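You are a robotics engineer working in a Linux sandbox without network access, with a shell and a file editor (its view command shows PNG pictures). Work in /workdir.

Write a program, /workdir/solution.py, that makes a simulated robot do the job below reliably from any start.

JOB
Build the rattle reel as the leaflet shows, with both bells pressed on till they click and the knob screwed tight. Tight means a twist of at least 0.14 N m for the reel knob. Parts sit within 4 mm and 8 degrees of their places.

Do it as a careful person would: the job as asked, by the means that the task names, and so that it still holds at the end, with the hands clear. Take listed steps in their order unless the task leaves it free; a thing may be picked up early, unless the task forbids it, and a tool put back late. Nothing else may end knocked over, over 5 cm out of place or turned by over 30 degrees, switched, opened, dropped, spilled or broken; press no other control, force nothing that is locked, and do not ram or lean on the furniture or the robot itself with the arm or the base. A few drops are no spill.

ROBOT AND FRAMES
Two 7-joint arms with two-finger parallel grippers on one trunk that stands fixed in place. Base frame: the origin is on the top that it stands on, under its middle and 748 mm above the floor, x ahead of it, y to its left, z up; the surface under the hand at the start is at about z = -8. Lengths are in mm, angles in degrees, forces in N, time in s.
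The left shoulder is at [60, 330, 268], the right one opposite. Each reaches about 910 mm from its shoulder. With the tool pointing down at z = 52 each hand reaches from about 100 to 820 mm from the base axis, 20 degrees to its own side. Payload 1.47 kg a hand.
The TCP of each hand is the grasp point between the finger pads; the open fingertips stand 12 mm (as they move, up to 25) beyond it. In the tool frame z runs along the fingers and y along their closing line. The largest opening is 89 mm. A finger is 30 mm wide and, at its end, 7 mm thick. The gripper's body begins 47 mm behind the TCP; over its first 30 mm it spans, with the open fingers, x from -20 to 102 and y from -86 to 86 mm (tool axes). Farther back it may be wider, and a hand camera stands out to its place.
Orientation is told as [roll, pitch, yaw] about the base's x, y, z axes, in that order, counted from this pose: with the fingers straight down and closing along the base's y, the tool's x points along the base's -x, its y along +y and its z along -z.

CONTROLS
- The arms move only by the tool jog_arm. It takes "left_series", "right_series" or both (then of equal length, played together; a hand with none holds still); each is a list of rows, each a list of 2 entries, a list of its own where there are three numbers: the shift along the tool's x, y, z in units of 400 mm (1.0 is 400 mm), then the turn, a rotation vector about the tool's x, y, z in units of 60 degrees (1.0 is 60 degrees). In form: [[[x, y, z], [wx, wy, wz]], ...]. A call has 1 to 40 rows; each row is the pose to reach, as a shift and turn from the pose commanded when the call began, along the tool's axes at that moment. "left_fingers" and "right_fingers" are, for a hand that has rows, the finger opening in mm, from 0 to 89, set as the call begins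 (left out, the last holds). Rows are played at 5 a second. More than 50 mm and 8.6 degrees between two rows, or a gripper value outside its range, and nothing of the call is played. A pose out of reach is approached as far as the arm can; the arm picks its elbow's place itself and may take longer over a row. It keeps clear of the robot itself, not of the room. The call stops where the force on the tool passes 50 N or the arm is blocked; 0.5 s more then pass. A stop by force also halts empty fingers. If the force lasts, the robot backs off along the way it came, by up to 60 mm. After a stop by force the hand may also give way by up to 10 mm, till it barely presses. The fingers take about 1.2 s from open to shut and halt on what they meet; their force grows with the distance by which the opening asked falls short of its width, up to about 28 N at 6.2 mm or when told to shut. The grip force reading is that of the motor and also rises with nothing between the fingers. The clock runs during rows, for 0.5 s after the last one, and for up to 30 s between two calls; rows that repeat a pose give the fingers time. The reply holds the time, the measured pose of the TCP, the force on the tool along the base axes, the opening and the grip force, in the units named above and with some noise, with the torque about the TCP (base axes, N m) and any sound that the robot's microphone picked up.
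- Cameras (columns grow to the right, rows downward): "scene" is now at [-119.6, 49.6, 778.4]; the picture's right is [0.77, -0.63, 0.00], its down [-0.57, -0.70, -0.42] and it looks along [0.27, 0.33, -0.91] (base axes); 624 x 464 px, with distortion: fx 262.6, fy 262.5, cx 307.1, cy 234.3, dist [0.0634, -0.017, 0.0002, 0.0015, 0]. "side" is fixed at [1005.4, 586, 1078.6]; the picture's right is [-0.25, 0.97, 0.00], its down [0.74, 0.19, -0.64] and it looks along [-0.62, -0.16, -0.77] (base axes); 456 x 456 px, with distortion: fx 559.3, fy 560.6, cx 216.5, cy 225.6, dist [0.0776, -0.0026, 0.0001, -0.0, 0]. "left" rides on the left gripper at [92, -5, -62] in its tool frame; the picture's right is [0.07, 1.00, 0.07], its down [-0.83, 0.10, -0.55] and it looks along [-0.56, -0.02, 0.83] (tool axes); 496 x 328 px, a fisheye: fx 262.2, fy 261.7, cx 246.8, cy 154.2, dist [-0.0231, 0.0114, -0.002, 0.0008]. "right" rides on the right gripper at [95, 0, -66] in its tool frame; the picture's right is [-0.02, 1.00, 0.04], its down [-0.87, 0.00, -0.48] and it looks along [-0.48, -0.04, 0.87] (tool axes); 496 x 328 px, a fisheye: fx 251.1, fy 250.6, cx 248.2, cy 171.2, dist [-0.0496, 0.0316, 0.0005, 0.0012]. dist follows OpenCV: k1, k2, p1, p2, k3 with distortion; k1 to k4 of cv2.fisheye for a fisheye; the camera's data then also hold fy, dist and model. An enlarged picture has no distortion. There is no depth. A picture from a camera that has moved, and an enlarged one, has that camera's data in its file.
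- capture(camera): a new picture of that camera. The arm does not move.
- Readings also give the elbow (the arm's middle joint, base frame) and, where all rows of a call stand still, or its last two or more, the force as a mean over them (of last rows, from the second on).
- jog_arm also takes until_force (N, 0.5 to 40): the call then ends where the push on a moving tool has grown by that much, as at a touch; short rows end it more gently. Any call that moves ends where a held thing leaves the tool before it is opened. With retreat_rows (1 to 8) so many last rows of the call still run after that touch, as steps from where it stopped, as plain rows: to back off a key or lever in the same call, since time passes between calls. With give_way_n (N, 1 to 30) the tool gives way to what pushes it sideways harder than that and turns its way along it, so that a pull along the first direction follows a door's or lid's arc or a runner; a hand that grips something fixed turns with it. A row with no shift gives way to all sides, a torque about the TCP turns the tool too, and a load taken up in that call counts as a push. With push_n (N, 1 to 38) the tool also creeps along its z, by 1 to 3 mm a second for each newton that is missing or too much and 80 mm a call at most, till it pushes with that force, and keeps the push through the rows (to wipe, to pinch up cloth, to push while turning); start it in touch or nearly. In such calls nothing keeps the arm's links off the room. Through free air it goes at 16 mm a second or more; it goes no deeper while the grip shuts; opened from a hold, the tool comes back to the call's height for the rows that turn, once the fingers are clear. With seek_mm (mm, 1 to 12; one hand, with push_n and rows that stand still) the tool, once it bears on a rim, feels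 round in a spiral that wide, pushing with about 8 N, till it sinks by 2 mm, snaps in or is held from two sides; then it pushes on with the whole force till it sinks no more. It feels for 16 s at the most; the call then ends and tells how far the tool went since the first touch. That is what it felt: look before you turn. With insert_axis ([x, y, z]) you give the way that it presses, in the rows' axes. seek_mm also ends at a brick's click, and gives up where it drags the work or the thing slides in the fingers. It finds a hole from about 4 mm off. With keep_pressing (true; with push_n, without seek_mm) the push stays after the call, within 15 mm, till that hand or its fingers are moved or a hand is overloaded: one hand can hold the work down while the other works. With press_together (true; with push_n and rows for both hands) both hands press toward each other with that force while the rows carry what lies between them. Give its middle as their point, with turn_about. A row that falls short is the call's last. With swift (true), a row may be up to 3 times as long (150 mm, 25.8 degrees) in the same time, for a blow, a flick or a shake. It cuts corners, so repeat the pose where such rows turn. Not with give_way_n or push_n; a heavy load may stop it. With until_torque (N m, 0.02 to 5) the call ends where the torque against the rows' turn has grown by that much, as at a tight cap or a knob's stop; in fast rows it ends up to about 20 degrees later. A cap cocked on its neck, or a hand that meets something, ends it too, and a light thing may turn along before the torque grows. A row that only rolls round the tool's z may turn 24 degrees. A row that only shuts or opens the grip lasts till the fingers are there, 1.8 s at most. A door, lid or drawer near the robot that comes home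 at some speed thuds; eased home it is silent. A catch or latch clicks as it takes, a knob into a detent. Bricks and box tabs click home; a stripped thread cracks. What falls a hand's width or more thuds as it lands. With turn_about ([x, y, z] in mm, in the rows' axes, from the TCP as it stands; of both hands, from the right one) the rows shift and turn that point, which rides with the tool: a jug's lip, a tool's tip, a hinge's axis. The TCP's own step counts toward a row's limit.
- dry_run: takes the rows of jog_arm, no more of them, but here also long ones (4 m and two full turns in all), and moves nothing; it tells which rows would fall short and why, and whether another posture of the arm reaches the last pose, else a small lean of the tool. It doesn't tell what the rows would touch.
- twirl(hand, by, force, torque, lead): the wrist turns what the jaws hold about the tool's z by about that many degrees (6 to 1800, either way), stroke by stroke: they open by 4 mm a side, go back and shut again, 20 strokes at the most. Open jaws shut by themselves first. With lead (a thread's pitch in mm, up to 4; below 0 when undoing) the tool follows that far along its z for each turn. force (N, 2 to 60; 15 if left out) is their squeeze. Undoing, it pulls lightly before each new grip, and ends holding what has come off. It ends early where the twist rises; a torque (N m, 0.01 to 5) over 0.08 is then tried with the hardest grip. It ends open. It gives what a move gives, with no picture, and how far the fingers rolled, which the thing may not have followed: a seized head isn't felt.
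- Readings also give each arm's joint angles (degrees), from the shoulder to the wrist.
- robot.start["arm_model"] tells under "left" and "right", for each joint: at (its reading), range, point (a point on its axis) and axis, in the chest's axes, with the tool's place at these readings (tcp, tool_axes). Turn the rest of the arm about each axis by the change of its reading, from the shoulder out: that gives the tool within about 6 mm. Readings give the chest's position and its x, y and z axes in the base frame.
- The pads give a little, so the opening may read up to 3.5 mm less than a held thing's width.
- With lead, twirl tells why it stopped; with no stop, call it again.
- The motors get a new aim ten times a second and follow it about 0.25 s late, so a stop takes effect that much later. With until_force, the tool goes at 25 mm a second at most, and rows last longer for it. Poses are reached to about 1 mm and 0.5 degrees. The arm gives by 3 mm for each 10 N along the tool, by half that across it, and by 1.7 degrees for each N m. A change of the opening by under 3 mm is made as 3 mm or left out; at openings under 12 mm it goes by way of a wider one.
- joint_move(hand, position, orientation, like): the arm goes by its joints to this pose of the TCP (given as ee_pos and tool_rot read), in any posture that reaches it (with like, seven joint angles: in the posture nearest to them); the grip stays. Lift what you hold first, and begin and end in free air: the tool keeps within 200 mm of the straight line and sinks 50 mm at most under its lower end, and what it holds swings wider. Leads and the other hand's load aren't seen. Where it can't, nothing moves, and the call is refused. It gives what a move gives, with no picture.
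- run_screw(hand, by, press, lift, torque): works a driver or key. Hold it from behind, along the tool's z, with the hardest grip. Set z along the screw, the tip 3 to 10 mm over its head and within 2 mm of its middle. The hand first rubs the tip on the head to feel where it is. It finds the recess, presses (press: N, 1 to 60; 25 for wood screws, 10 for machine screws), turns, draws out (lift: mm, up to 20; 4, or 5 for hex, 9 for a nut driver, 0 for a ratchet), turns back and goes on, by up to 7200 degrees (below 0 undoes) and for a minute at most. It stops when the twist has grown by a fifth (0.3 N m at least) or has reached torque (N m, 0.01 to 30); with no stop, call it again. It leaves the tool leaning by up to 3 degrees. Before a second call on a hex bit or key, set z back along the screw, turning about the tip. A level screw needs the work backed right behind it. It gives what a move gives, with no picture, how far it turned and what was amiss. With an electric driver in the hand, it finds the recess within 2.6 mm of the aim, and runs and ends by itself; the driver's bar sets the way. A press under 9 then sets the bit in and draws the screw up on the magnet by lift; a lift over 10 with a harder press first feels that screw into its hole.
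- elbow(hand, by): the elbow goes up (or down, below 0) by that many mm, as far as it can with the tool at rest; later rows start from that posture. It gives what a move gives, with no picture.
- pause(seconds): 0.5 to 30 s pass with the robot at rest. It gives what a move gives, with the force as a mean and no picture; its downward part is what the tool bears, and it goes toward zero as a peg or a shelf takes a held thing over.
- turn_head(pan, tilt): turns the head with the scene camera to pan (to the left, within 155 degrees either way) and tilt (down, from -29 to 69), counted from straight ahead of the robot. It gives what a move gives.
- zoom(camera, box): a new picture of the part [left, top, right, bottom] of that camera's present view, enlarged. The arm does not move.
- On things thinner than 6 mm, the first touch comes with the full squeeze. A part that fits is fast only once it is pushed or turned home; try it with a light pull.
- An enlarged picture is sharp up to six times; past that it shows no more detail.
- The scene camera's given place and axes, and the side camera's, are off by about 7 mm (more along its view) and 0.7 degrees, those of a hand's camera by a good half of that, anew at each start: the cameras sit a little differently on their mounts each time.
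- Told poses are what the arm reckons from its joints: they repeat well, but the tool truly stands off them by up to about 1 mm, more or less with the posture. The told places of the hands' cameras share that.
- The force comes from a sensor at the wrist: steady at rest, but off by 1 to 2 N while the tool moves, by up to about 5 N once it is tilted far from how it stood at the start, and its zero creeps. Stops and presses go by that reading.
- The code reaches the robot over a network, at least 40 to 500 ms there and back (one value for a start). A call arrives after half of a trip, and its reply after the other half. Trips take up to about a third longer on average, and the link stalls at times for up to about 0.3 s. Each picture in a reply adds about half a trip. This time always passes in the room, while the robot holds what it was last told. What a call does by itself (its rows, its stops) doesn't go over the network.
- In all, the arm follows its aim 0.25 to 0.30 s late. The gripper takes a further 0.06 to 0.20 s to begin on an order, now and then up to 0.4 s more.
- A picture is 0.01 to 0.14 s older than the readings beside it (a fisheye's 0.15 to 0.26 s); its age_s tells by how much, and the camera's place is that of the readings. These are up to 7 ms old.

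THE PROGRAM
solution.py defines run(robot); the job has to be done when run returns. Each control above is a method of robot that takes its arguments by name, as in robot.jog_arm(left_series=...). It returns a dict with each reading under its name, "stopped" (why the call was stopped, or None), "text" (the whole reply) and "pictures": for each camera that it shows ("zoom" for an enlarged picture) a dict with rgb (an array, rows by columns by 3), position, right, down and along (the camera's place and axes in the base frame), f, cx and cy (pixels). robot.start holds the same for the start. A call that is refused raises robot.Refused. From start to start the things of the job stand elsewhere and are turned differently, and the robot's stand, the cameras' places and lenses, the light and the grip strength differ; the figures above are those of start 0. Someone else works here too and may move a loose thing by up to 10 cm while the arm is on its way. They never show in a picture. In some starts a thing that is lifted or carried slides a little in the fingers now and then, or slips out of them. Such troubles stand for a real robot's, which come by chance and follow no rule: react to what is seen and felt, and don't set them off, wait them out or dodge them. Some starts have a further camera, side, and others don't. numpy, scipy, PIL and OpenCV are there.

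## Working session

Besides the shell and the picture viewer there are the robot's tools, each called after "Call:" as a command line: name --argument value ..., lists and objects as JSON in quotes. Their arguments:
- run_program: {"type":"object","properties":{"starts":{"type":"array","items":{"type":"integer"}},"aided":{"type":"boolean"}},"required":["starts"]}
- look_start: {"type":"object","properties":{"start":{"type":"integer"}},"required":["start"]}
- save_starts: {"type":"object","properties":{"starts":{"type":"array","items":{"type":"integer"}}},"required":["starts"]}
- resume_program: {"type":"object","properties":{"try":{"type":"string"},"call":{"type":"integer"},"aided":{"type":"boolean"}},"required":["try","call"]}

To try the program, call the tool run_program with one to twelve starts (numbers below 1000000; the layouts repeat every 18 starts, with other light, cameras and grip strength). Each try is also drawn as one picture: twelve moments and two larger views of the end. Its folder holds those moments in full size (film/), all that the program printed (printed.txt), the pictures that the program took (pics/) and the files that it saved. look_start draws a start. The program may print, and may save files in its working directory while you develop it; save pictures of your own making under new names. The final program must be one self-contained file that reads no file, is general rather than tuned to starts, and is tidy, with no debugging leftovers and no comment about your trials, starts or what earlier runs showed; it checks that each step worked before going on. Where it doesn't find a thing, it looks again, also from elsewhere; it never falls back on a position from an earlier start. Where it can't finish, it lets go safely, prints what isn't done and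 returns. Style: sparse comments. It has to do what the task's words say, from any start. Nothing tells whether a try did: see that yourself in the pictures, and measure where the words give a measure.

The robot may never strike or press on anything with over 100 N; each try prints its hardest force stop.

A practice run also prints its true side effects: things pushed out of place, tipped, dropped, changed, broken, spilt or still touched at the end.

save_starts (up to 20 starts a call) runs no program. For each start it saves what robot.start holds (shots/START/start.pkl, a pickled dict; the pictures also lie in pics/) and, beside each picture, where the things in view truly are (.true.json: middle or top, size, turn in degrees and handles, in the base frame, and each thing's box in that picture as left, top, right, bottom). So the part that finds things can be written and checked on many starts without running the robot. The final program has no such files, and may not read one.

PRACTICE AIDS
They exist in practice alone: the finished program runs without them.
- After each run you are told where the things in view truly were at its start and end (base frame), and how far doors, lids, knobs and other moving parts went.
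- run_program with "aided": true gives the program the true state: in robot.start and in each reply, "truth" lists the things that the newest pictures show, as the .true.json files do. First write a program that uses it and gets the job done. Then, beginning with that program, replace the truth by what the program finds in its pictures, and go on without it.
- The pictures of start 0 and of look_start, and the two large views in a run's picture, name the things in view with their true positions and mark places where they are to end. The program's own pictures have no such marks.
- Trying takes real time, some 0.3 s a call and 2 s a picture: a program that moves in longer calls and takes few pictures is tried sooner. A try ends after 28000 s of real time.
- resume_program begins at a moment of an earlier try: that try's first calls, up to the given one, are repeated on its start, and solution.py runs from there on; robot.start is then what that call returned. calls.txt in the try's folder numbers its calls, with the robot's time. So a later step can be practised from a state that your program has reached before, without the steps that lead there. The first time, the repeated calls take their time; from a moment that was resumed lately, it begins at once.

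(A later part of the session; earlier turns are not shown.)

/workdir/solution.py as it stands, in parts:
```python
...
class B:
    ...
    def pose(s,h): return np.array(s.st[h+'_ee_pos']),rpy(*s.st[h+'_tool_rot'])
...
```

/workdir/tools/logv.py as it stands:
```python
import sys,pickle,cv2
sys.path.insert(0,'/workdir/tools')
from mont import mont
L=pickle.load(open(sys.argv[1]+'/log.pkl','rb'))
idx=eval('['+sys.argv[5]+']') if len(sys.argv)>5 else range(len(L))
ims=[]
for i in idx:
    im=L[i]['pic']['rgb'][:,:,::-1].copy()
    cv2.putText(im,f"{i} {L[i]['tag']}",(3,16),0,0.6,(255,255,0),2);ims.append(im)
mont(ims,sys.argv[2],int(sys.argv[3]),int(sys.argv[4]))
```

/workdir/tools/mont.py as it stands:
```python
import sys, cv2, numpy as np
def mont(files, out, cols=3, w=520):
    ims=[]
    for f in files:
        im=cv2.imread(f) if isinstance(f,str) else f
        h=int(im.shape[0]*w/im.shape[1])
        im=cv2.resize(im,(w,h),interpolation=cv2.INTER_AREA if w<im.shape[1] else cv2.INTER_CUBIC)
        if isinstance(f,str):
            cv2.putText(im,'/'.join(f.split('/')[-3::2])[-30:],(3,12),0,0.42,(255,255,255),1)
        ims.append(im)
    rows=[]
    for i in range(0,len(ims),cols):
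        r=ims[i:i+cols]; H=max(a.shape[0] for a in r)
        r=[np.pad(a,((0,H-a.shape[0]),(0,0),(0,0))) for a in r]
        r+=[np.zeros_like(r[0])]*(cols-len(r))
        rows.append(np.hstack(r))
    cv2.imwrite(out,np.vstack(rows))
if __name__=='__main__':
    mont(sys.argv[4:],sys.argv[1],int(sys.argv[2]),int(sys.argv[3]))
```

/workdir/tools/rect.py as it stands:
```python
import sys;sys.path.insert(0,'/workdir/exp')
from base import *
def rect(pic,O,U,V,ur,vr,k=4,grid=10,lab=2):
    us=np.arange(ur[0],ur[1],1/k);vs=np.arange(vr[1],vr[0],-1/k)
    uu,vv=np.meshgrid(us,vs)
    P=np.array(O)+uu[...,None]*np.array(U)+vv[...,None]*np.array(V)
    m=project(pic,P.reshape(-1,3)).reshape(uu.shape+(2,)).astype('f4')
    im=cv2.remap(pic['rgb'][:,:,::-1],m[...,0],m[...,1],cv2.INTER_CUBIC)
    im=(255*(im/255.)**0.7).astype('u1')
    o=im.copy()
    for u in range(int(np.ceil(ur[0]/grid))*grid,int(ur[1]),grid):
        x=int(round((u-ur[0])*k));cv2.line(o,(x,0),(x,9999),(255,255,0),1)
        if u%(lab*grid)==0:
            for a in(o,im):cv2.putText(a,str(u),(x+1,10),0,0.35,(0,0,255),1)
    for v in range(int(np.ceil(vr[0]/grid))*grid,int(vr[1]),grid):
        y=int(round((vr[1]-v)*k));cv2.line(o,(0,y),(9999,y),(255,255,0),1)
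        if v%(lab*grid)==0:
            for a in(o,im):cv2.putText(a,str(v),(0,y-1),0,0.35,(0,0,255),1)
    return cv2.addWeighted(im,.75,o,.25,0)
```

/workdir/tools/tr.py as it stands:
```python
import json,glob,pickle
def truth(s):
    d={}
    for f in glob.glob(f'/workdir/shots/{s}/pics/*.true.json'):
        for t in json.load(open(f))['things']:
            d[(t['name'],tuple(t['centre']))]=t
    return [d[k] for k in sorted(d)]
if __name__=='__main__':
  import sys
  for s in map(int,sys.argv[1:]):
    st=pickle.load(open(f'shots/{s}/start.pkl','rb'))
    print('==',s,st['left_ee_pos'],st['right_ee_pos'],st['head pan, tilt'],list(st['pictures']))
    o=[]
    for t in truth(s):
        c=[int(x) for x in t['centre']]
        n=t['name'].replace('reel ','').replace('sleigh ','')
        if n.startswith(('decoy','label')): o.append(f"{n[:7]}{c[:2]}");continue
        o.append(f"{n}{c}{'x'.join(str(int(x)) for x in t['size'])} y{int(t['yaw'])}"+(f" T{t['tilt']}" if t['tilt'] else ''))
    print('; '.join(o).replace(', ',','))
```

View /workdir/tmp/a.png

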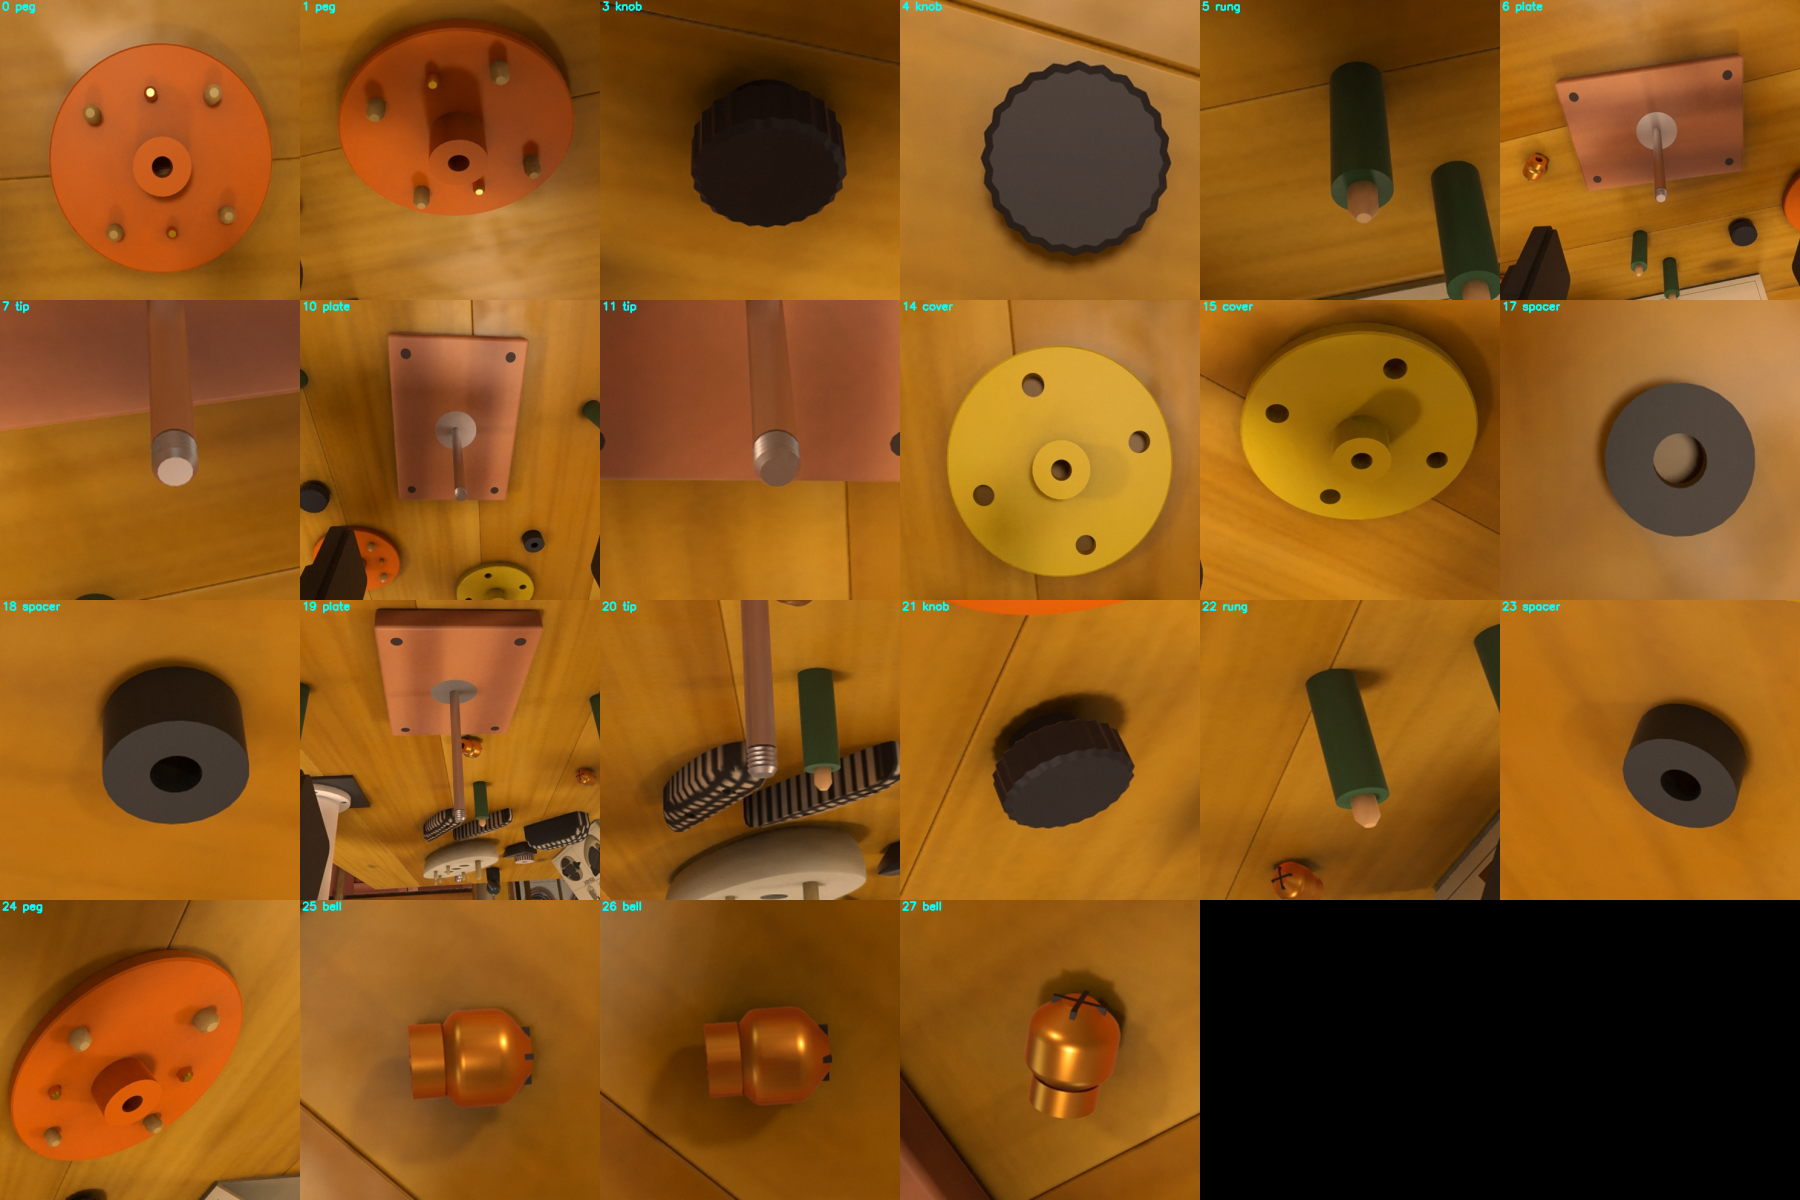

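```bash
cd /workdir
python - <<'E'
import sys;sys.path.insert(0,'/workdir/tools')
from rect import *
L=pickle.load(open('runs/004_start2/log.pkl','rb'))
def side(i,P,w,h,k,g=5):
    p=L[i]['pic'];v=np.array(P,float)-p['position'];u=np.cross(v,[0,0,1]);u/=np.linalg.norm(u)
    return rect(p,P,u,[0,0,1],(-w,w),h,k=k,grid=g,lab=1)
def top(i,P,w,k,g=5,yaw=0):
    c,s=np.cos(np.radians(yaw)),np.sin(np.radians(yaw))
    return rect(L[i]['pic'],P,[c,s,0],[-s,c,0],(-w,w),(-w,w),k=k,grid=g,lab=1 if w<30 else 2)
ims=[top(0,[407,141,2],60,4.5,10,-38),top(14,[227,214,2],60,4.5,10,-74),top(6,[276,-40,12],90,3,10,-94),top(25,[293,-174,6],18,15,2,-44),side(22,[419,-91,-4],36,(-6,66),7.5),side(21,[432,35,-4],22.5,(-12,33),12)]
cv2.imwrite('tmp/a.png',np.vstack([np.hstack(ims[:3]),np.hstack(ims[3:])]))
E
```

```text
(no output)
```

View /workdir/tmp/a.png

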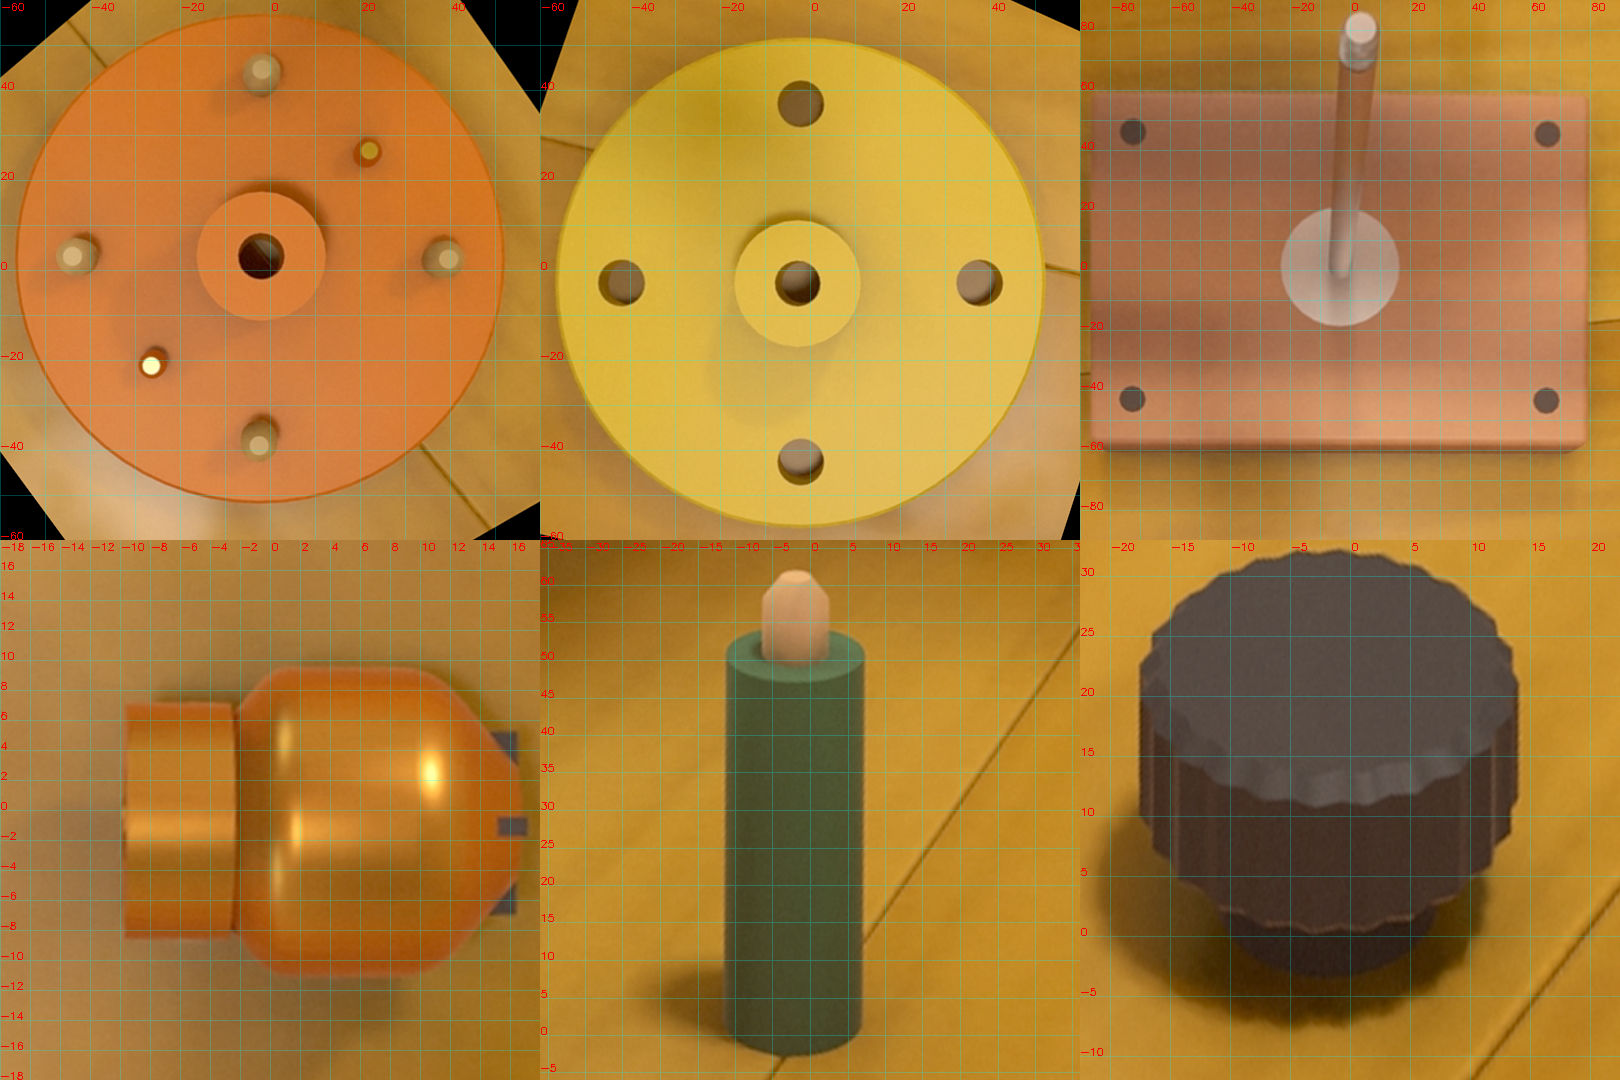

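```bash
cd /workdir; mkdir -p src; cat > src/10_geom.py <<'E'
"""Builds the rattle reel: spacer, pegged disc, two bells, four rungs, cover disc, knob."""
import itertools

import cv2
import numpy as np
from scipy.optimize import least_squares
from scipy.spatial.transform import Rotation

# ---------------------------------------------------------------- geometry

X, Y, Z = np.eye(3)
DOWN = np.diag([-1.0, 1.0, -1.0])


def norm(v):
    return np.linalg.norm(v, axis=-1)


def unit(v):
    return v / (norm(v)[..., None] + 1e-12)


def turn(rotvec):
    return Rotation.from_rotvec(np.array(rotvec, float), degrees=True).as_matrix()


def rotvec(R):
    return Rotation.from_matrix(R).as_rotvec(degrees=True)


def heading(v):
    return np.degrees(np.arctan2(v[1], v[0]))


def compass(degrees):
    a = np.radians(degrees)
    return np.stack([np.cos(a), np.sin(a), 0 * a], -1)


def wrap(degrees, period=360):
    return (degrees + period / 2) % period - period / 2


def angle(a, b):
    return np.degrees(np.arctan2(norm(np.cross(a, b)), a @ b))


def swing(a, b):
    """The least turn that takes direction a to direction b."""
    return turn(unit(np.cross(a, b)) * angle(a, b))


class Pose:
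    def __init__(self, p=(0, 0, 0), R=None):
        self.p = np.array(p, float)
        self.R = np.eye(3) if R is None else np.array(R, float)

    def __matmul__(self, other):
        return Pose(self(other.p), self.R @ other.R)

    def __call__(self, points):
        return np.asarray(points, float) @ self.R.T + self.p

    def __add__(self, shift):
        return Pose(self.p + shift, self.R)

    @property
    def inv(self):
        return Pose(-self.R.T @ self.p, self.R.T)

    @property
    def axis(self):
        return self.R[:, 2]

    @property
    def yaw(self):
        return heading(self.R[:, 0])

    def turned(self, R, about):
        return Pose(about + R @ (self.p - about), R @ self.R)


def finger_tip(opening):
    """How far the fingertips stand beyond the TCP; the fingers swing on 55 mm links."""
    return np.sqrt(55 ** 2 - (opening / 2 - 9) ** 2) - 30


E
cat > src/20_shapes.py <<'E'
# ---------------------------------------------------------------- the kit, at full size

class Shape:
    """Turned bodies (x, y, outline as radius and height), flat circles (x, y, z, radius, facing) and a board."""

    def __init__(self, name, bodies, circles=(), board=None, period=None):
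        self.name, self.circles, self.board, self.period = name, list(circles), board, period
        self.bodies = [(x, y, np.array(outline, float)) for x, y, outline in bodies]
        self.height = max(o[:, 1].max() for _, _, o in self.bodies)
        self.radius = np.hypot(*board[:2]) if board else self.bodies[0][2][:, 0].max()

    def inside(self, P, skin=0.25):
        hit = np.zeros(P.shape[:-1], bool)
        for x, y, o in self.bodies:
            z = o[:, 1] + 1e-4 * np.arange(len(o))
            r = np.minimum(np.interp(P[..., 2] + skin, z, o[:, 0], 0, 0), np.interp(P[..., 2] - skin, z, o[:, 0], 0, 0))
            hit |= np.hypot(P[..., 0] - x, P[..., 1] - y) < r - skin
        if self.board:
            a, b, h = self.board
            hit |= (abs(P - h / 2 * Z) < np.array([a, b, h / 2]) - skin).all(-1)
        return hit

    def hides(self, P, eye):
        steps = np.r_[0.8, 1.6, np.arange(2.5, max(2.2 * self.radius, 1.2 * self.height, 110), 2.5)]
        return self.inside(P[:, None] + unit(eye - P)[:, None] * steps[:, None]).any(1)

    def edges(self, eye, density=1.0):
        """Points and tangents of the edges and outlines that show from the eye."""
        points, tangents = [], []

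        def ring(centre, r):
            out = compass(np.linspace(0, 360, max(8, int(12 * density * r ** 0.6)), endpoint=False))
            return centre + r * out, out

        def line(a, b):
            n = int(np.ceil(1.6 * density * norm(b - a) ** 0.65))
            points.append(a + (b - a) * ((np.arange(n) + 0.5) / n)[:, None])
            tangents.append(np.tile(unit(b - a), (n, 1)))

        for x, y, o in self.bodies:
            foot = np.array([x, y, 0.0])
            e = eye - foot
            step = np.diff(np.vstack([[0, o[0, 1]], o, [0, o[-1, 1]]]), axis=0)
            normals = unit(step[:, ::-1] * [1, -1])
            for i, (r, z) in enumerate(o):
                P, out = ring(foot + z * Z, r)
                below, above = (((eye - P) * (n[0] * out + n[1] * Z)).sum(1) > 0 for n in normals[i:i + 2])
                keep = below | above if normals[i] @ normals[i + 1] < 0.66 else below ^ above
                points.append(P[keep])
                tangents.append(np.cross(Z, out[keep]))
                nr, nz = normals[i + 1]
                if nr > 0.01 and abs(c := (r - nz * (e[2] - z) / nr) / (norm(e[:2]) + 1e-9)) < 1:
                    for side in (-1, 1):
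                        out = compass(heading(e) + side * np.degrees(np.arccos(c)))
                        line(foot + r * out + z * Z, foot + o[i + 1, 0] * out + o[i + 1, 1] * Z)
        for x, y, z, r, facing in self.circles:
            if (eye[2] - z) * facing > 0:
                P, out = ring(np.array([x, y, z]), r)
                points.append(P)
                tangents.append(np.cross(Z, out))
        if self.board:
            corners = np.array([[1, 1, 1], [-1, 1, 1], [-1, -1, 1], [1, -1, 1]]) * np.array(self.board, float)
            for a, b in zip(corners, np.roll(corners, 1, 0)):
                line(a, b)
        P, T = np.vstack(points), np.vstack(tangents)
        shown = ~self.hides(P, eye)
        return P[shown], T[shown]


def around(radius, degrees):
    return [tuple(radius * compass(a)[:2]) for a in degrees]


E
cat > src/30_vision.py <<'E'
# ---------------------------------------------------------------- fitting shapes to pictures

OPPONENT = np.array([[0.33, 0.33, 0.33], [1.0, -1.0, 0.0], [0.4, 0.4, -0.8]], np.float32)


def sample(image, uv):
    flat = uv.reshape(-1, 2).astype(np.float32)
    padded = np.vstack([flat, np.zeros((1024 - len(flat) % 1024, 2), np.float32)]).reshape(-1, 1024, 2)
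    out = cv2.remap(image, padded, None, cv2.INTER_LINEAR)
    return out.reshape((-1,) + image.shape[2:])[:len(flat)].reshape(uv.shape[:-1] + image.shape[2:])


def blur(image, sigma):
    return cv2.GaussianBlur(image, (0, 0), sigma)


class View:
    """An enlarged (pinhole) picture; `open` marks the pixels that the robot doesn't cover."""

    def __init__(self, picture, camera, tool=None):
        self.rgb = np.asarray(picture['rgb'], np.float32)
        self.camera, self.tool = camera, tool
        self.f = picture['f']
        self.centre = np.array([picture['cx'], picture['cy']])
        self.colour = blur(self.rgb @ OPPONENT.T, 0.8)
        self.open = np.zeros(self.rgb.shape[:2], np.float32)
        self.open[3:-3, 3:-3] = 1

    def project(self, P):
        q = self.camera.inv(P)
        return q[..., :2] / np.maximum(q[..., 2:], 1) * self.f + self.centre

    def pixels_per_mm(self, point):
        return self.f / max(self.camera.inv(point)[2], 1)

    def cover(self, corners):
        if self.camera.inv(corners)[:, 2].min() > 10:
            cv2.fillConvexPoly(self.open, cv2.convexHull(np.int32(self.project(corners))), 0)

    def outline(self, shape, pose, size, density=1.0, others=()):
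        """Edge points in the shape's frame, their pixels and their normals in the picture."""
        P, T = shape.edges(pose.inv(self.camera.p) / size, density)
        for other, at in others:
            shown = ~other.hides(at.inv(pose(P * size)) / size, at.inv(self.camera.p) / size)
            P, T = P[shown], T[shown]
        uv = self.project(pose(P * size))
        along = unit(self.project(pose((P + 0.1 * T) * size)) - uv)
        return P, uv, along[:, ::-1] * [1, -1]

    def match(self, shape, pose, size, reach, others=()):
        """For each edge point the likeliest edge of the picture within `reach` pixels, and its weight."""
        P, uv, n = self.outline(shape, pose, size, others=others)
        keep = sample(self.open, uv) > 0.99
        P, uv, n = P[keep], uv[keep], n[keep]
        offsets = np.arange(-np.ceil(reach) - 2, np.ceil(reach) + 2.1, 0.5)
        across = uv[:, None] + n[:, None] * offsets[:, None]
        side = (n[:, ::-1] * [1, -1])[:, None]
        strips = [sample(self.colour, across + k * side) for k in (-1.5, 0, 1.5)]
        mean = sum(strips) / 3
        slope = norm(mean[:, 2:] - mean[:, :-2])
        skew = norm(strips[2] - strips[0])[:, 2:-2] / 3
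        left, mid, right = slope[:, :-2], slope[:, 1:-1], slope[:, 2:]
        peak = (mid >= left) & (mid > right) & (skew < 0.55 * mid) & (sample(self.open, across[:, 2:-2]) > 0.99)
        contrast = mid / np.sqrt(mean[:, 2:-2, 0] + 15)
        strength = peak * contrast ** 2 / (contrast ** 2 + 0.3 ** 2)
        where = offsets[2:-2] + 0.25 * (right - left) / np.maximum(2 * mid - left - right, 1e-6) * peak
        best = np.arange(len(P)), (strength * np.exp(-1.2 * (where / reach) ** 2)).argmax(1)
        return P, uv + n * where[best][:, None], n, strength[best]


class Fit:
    """Moves a shape onto its edges. `slack` is how far it may shift (mm) and turn (degrees) along `axes`."""

    def __init__(self, shape, views, pose, size, slack, reach=2.0, axes=np.eye(3), others=()):
        slack = np.array(slack, float)
        middle = pose(Z * shape.height * size / 2 * (shape.board is None))

        def moved(x):
            return pose.turned(turn(axes @ (x * slack)[3:]), middle) + axes @ (x * slack)[:3]

        def misses(x):
            at = moved(x)
            return np.concatenate([((v.project(at(P * size)) - uv) * n).sum(1) for v, (P, uv, n, _) in zip(views, found)])

        x = np.zeros(6)
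        first = max(2.5, reach * max(v.pixels_per_mm(middle) for v in views))
        for span in np.geomspace(first, 2.0, 5):
            found = [v.match(shape, moved(x), size, span, others) for v in views]
            strength = np.concatenate([f[3] for f in found])
            r = misses(x)
            J = np.stack([(misses(x + 1e-3 * e) - r) / 1e-3 for e in np.eye(6)], 1)
            for _ in range(4):
                w = strength / (1 + (r / (0.35 * span)) ** 2) ** 2 / (0.6 * span) ** 2
                step = -np.linalg.solve(J.T @ (J * w[:, None]) + np.eye(6), J.T @ (w * r) + x)
                x, r = x + step, r + J @ step
        self.pose, self.found, self.count = moved(x), found, len(r)
        self.support = strength * np.exp(-(r / 1.5) ** 2)
        self.score = self.support.sum() / (len(r) + 10)


E
cat > build.sh <<'E'
#!/bin/bash
cd /workdir; cat src/[1-8]*.py > tools/lib.py; cat src/[1-8]*.py ${1:-src/90_run.py} > solution.py
E
chmod +x build.sh; cat src/[1-8]*.py > tools/lib.py
cat > tools/dims.py <<'E'
import sys,pickle;sys.path.insert(0,'/workdir/tools')
from lib import *
from mont import mont
np.set_printoptions(precision=2,suppress=True,linewidth=200)
L=pickle.load(open('/workdir/runs/004_start2/log.pkl','rb'))
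def cam(p):
    U,_,V=np.linalg.svd(np.array([p['right'],p['down'],p['along']]).T);return Pose(p['position'],U@V)
V=[View(l['pic'],cam(l['pic'])) for l in L];C=[v.camera for v in V]
D=dict(ph=16,sx=70,sy=45,sr=4.3,br=20,bz=16.2,ar=4,at=126,atr=3,ac=1.5,
 dR=54,dt=7,hr=13,hh=30,hole=4.6,pR=40,pr=4.4,pt=17,ptr=2.1,pc=4,sR=33,str_=3,st=14,sttr=2,
 cR=54,ct=7,chr_=13,chh=26,chole=4.6,cpR=40,cpr=5,
 kr=15.7,kh=20.5,kb=8,kbr=9.5,ktr=14.7,spr=13,sph=14,sphole=4.6,rr=9.5,rh=50,rpr=4.5,rt=60.5,rtr=2.1,
 bc=8,bch=7.4,bR=10.4,b1=10.5,b2=20,b3r=3.5,bt=26.5)
def shapes(d):
    globals().update(d)
    return dict(plate=Shape('',[(0,0,[(ar,ph),(ar,at-ac),(atr,at)])],[(a*sx,b*sy,ph,sr,1) for a in(-1,1) for b in(-1,1)]+[(0,0,bz,br,1)]),
    peg=Shape('',[(0,0,[(dR,0),(dR,dt),(hr,dt),(hr,hh)])]+[(x,y,[(pr,dt),(pr,pt-pc),(ptr,pt)]) for x,y in around(pR,(0,90,180,270))]+[(x,y,[(str_,dt),(str_,st-1.7),(sttr,st)]) for x,y in around(sR,(45,225))],[(0,0,hh,hole,1)]),
    cover=Shape('',[(0,0,[(cR,0),(cR,ct),(chr_,ct),(chr_,chh)])],[(0,0,chh,chole,1)]+[(x,y,ct,cpr,1) for x,y in around(cpR,(0,90,180,270))]),
    knob=Shape('',[(0,0,[(kbr,0),(kbr,kb),(kr,kb),(kr,kh-1),(ktr,kh)])]),
    spacer=Shape('',[(0,0,[(spr,0),(spr,sph)])],[(0,0,sph,sphole,1)]),
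    rung=Shape('',[(0,0,[(rr,0),(rr,rh),(rpr,rh),(rpr,rt-3.5),(rtr,rt)])]),
    bell=Shape('',[(0,0,[(bc,0),(bc,bch),(bR-.6,b1-1.2),(bR,b1),(bR,b2),(bR-.9,b2+1.8),(b3r,bt)])]))
s=0.983
def up(x,y,a):return Pose([x,y,-4],turn(Z*a))
PO=dict(plate=up(276,-40,-94),peg=up(407,141,-38),cover=up(227,214,-74),knob=up(432,35,0),spacer=up(183,120,0),rung=up(419,-91,0))
Rb=turn(Z*-44)@turn(Y*94);PO['bell']=Pose(np.array([293,-174,6])-13*Rb[:,2],Rb)
use=[(i,l['tag'].replace('tip','plate')) for i,l in enumerate(L)]
cal=np.zeros(6);names=list(PO);keys=list(D)
def setcal(c):
    for v,c0 in zip(V,C):v.camera=c0@Pose(c[:3],turn(c[3:]))
def poses(x):return {n:Pose(PO[n].p+x[6*i:6*i+3],turn(x[6*i+3:6*i+6])@PO[n].R) for i,n in enumerate(names)}
x=np.r_[np.zeros(6+6*len(names)),list(D.values())];x0=x.copy();n0=6+6*len(names)
pri=np.r_[5,5,5,.5,.5,.5,np.concatenate([[.6,.6,.6,.3,.3,3] if n!='bell' else [1,1,1,3,3,3] for n in names]),[2.]*len(D)]
for k in('sx','at'):pri[n0+keys.index(k)]=.3
for it in range(12):
    S=shapes(dict(zip(keys,x[n0:])));setcal(x[:6]);Q=poses(x[6:])
    M=[]
    for i,n in use:
        if it==0:
            if L[i]['tag'] not in('plate','peg','cover'):M.append(None);continue
            f=Fit(S[n],[V[i]],Q[n],s,[5,5,1,.1,.1,1],reach=8);f=Fit(S[n],[V[i]],f.pose,s,[5,5,3,.5,.5,1],reach=3);m=f.found[0];q=f.pose
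        else: q=Q[n];m=V[i].match(S[n],q,s,max(2.5,V[i].pixels_per_mm(q.p)*2/it))
        M.append(m)
    def res(x):
        S=shapes(dict(zip(keys,x[n0:])));setcal(x[:6]);Q=poses(x[6:]);o=[]
        for (i,n),m in zip(use,M):
            if m is None:continue
            sh=S[n];sh.hides=lambda P,e:np.zeros(len(P),bool)
            P,_=sh.edges(Q[n].inv(V[i].camera.p)/s)
            j=norm(P[None]-m[0][:,None]).argmin(1)
            o.append(((V[i].project(Q[n](P[j]*s))-m[1])*m[2]).sum(1)/V[i].pixels_per_mm(Q[n].p))
        return np.concatenate(o)
    r=res(x);st_=np.concatenate([m[3] for m in M if m is not None])
    J=np.stack([(res(x+1e-4*e)-r)/1e-4 for e in np.eye(len(x))],1);J[abs(J)>50]=0
    for _ in range(5):
        w=st_/(1+(r/(3 if it==0 else max(.25,1/it)))**2)**2/.5**2
        p2=pri.copy()
        if it<2:p2[n0:]=.01
        d=-np.linalg.solve(J.T@(J*w[:,None])+np.diag(p2**-2),J.T@(w*r)+(x-x0)/p2**2);x=x+d;r=r+J@d
    print(it,np.median(abs(r)),x[:6])
print({k:round(float(v),2) for k,v in zip(keys,x[n0:])})
for i,n in enumerate(names):print(n,x[6+6*i:12+6*i])
S=shapes(dict(zip(keys,x[n0:])));setcal(x[:6]);Q=poses(x[6:]);ims=[]
for i,n in use:
    f=Fit(S[n],[V[i]],Q[n],s,[3,3,3,.1,.1,.1],reach=1);print(i,n,f.pose.p-Q[n].p,round(f.score,2),end='; ')
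    im=np.uint8(V[i].rgb[:,:,::-1]).copy()
    for u in V[i].outline(S[n],f.pose,s)[1]:cv2.circle(im,np.int32(u*16),20,(255,255,0),-1,cv2.LINE_AA,4)
    if i in(1,3,15,19,20,22,24,25,27):ims.append(im)
mont(ims,'/workdir/tmp/a.png',3,496)
E
time python tools/dims.py
```

```text
0 0.24560856529088299 [-3.11  1.25  0.02  0.46 -0.11 -0.53]
1 0.2253504556253349 [-3.4   1.64 -0.08  0.52 -0.05 -0.54]
2 0.12374689184950693 [-3.66  0.64 -1.02  0.19  0.02 -0.62]
3 0.10171141558721625 [-3.74  0.68 -1.01  0.19  0.05 -0.65]
4 0.09169443647653192 [-3.83  0.8  -0.94  0.22  0.07 -0.67]
5 0.0892217598283919 [-3.87  0.82 -0.9   0.23  0.08 -0.67]
6 0.08913995483938637 [-3.88  0.82 -0.88  0.23  0.09 -0.67]
7 0.08818653782957163 [-3.89  0.81 -0.88  0.23  0.09 -0.67]
8 0.08894086740041429 [-3.89  0.81 -0.88  0.23  0.09 -0.67]
9 0.08864296461237907 [-3.89  0.81 -0.87  0.23  0.09 -0.67]
10 0.0889897859722672 [-3.89  0.81 -0.88  0.23  0.09 -0.67]
11 0.08908772387379156 [-3.89  0.82 -0.87  0.23  0.09 -0.67]
{'ph': 17.38, 'sx': 70.07, 'sy': 45.04, 'sr': 4.29, 'br': 20.01, 'bz': 17.33, 'ar': 3.99, 'at': 125.95, 'atr': 2.96, 'ac': 1.74, 'dR': 54.05, 'dt': 8.91, 'hr': 13.0, 'hh': 28.95, 'hole': 4.65, 'pR': 40.06, 'pr': 3.99, 'pt': 18.97, 'ptr': 2.01, 'pc': 2.77, 'sR': 33.3, 'str_': 2.97, 'st': 14.82, 'sttr': 1.81, 'cR': 54.16, 'ct': 9.22, 'chr_': 13.03, 'chh': 25.32, 'chole': 4.66, 'cpR': 40.1, 'cpr': 5.18, 'kr': 16.31, 'kh': 19.27, 'kb': 8.59, 'kbr': 10.09, 'ktr': 15.46, 'spr': 12.95, 'sph': 13.93, 'sphole': 4.58, 'rr': 9.49, 'rh': 50.07, 'rpr': 4.58, 'rt': 60.64, 'rtr': 2.13, 'bc': 7.98, 'bch': 7.76, 'bR': 10.49, 'b1': 10.87, 'b2': 19.97, 'b3r': 4.08, 'bt': 26.6}
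plate [-0.15 -0.1   0.09  0.04 -0.14  0.42]
peg [-0.78 -0.75  0.4   0.13  0.05  0.25]
cover [ 0.89  0.84 -0.09  0.11 -0.07  0.68]
knob [ 0.12 -0.19 -0.36 -0.03  0.01  0.  ]
spacer [-0.08 -0.49 -0.06  0.02 -0.01  0.  ]
rung [ 0.5  -0.05 -1.17  0.03  0.05  0.  ]
bell [-0.8   0.43 -0.49 -0.4  -0.44  0.23]
0 peg [0.02 0.03 0.02] 0.81; 1 peg [-0.13 -0.11 -0.04] 0.72; 2 peg [ 0.03 -0.17  0.25] 0.68; 3 knob [-0.26 -0.11  0.22] 0.43; 4 knob [ 0.12 -0.1  -0.11] 0.22; 5 rung [-0.48  0.05  0.26] 0.84; 6 plate [-0.   -0.05 -0.02] 0.85; 7 plate [-0.58  0.1   0.87] 0.68; 8 plate [-0.04 -0.09  0.14] 0.78; 9 plate [-0.63 -0.54  1.21] 0.56; 10 plate [-0.03  0.04 -0.18] 0.83; 11 plate [-0.07  0.32 -0.51] 0.66; 12 plate [ 0.03  0.17 -0.04] 0.91; 13 plate [ 0.28 -0.16  0.46] 0.75; 14 cover [ 0.02  0.02 -0.17] 0.82; 15 cover [-0.08 -0.07  0.13] 0.71; 16 cover [-1.   -0.31 -0.2 ] 0.72; 17 spacer [-0.2   0.3   0.27] 0.82; 18 spacer [0.17 0.07 0.01] 0.87; 19 plate [ 0.56 -0.85 -0.51] 0.86; 20 plate [ 0.07  0.51 -0.17] 0.17; 21 knob [-0.05  0.07  0.05] 0.49; 22 rung [-0.    0.11  0.07] 0.82; 23 spacer [-0.07 -0.09  0.09] 0.88; 24 peg [ 0.13 -0.08 -0.13] 0.74; 25 bell [-0.01  0.11  0.41] 0.71; 26 bell [ 0.02 -0.03  0.39] 0.68; 27 bell [ 0.08 -0.05  0.02] 0.69; 
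real	1m51.486s
user	1m44.845s
sys	0m8.063s
```

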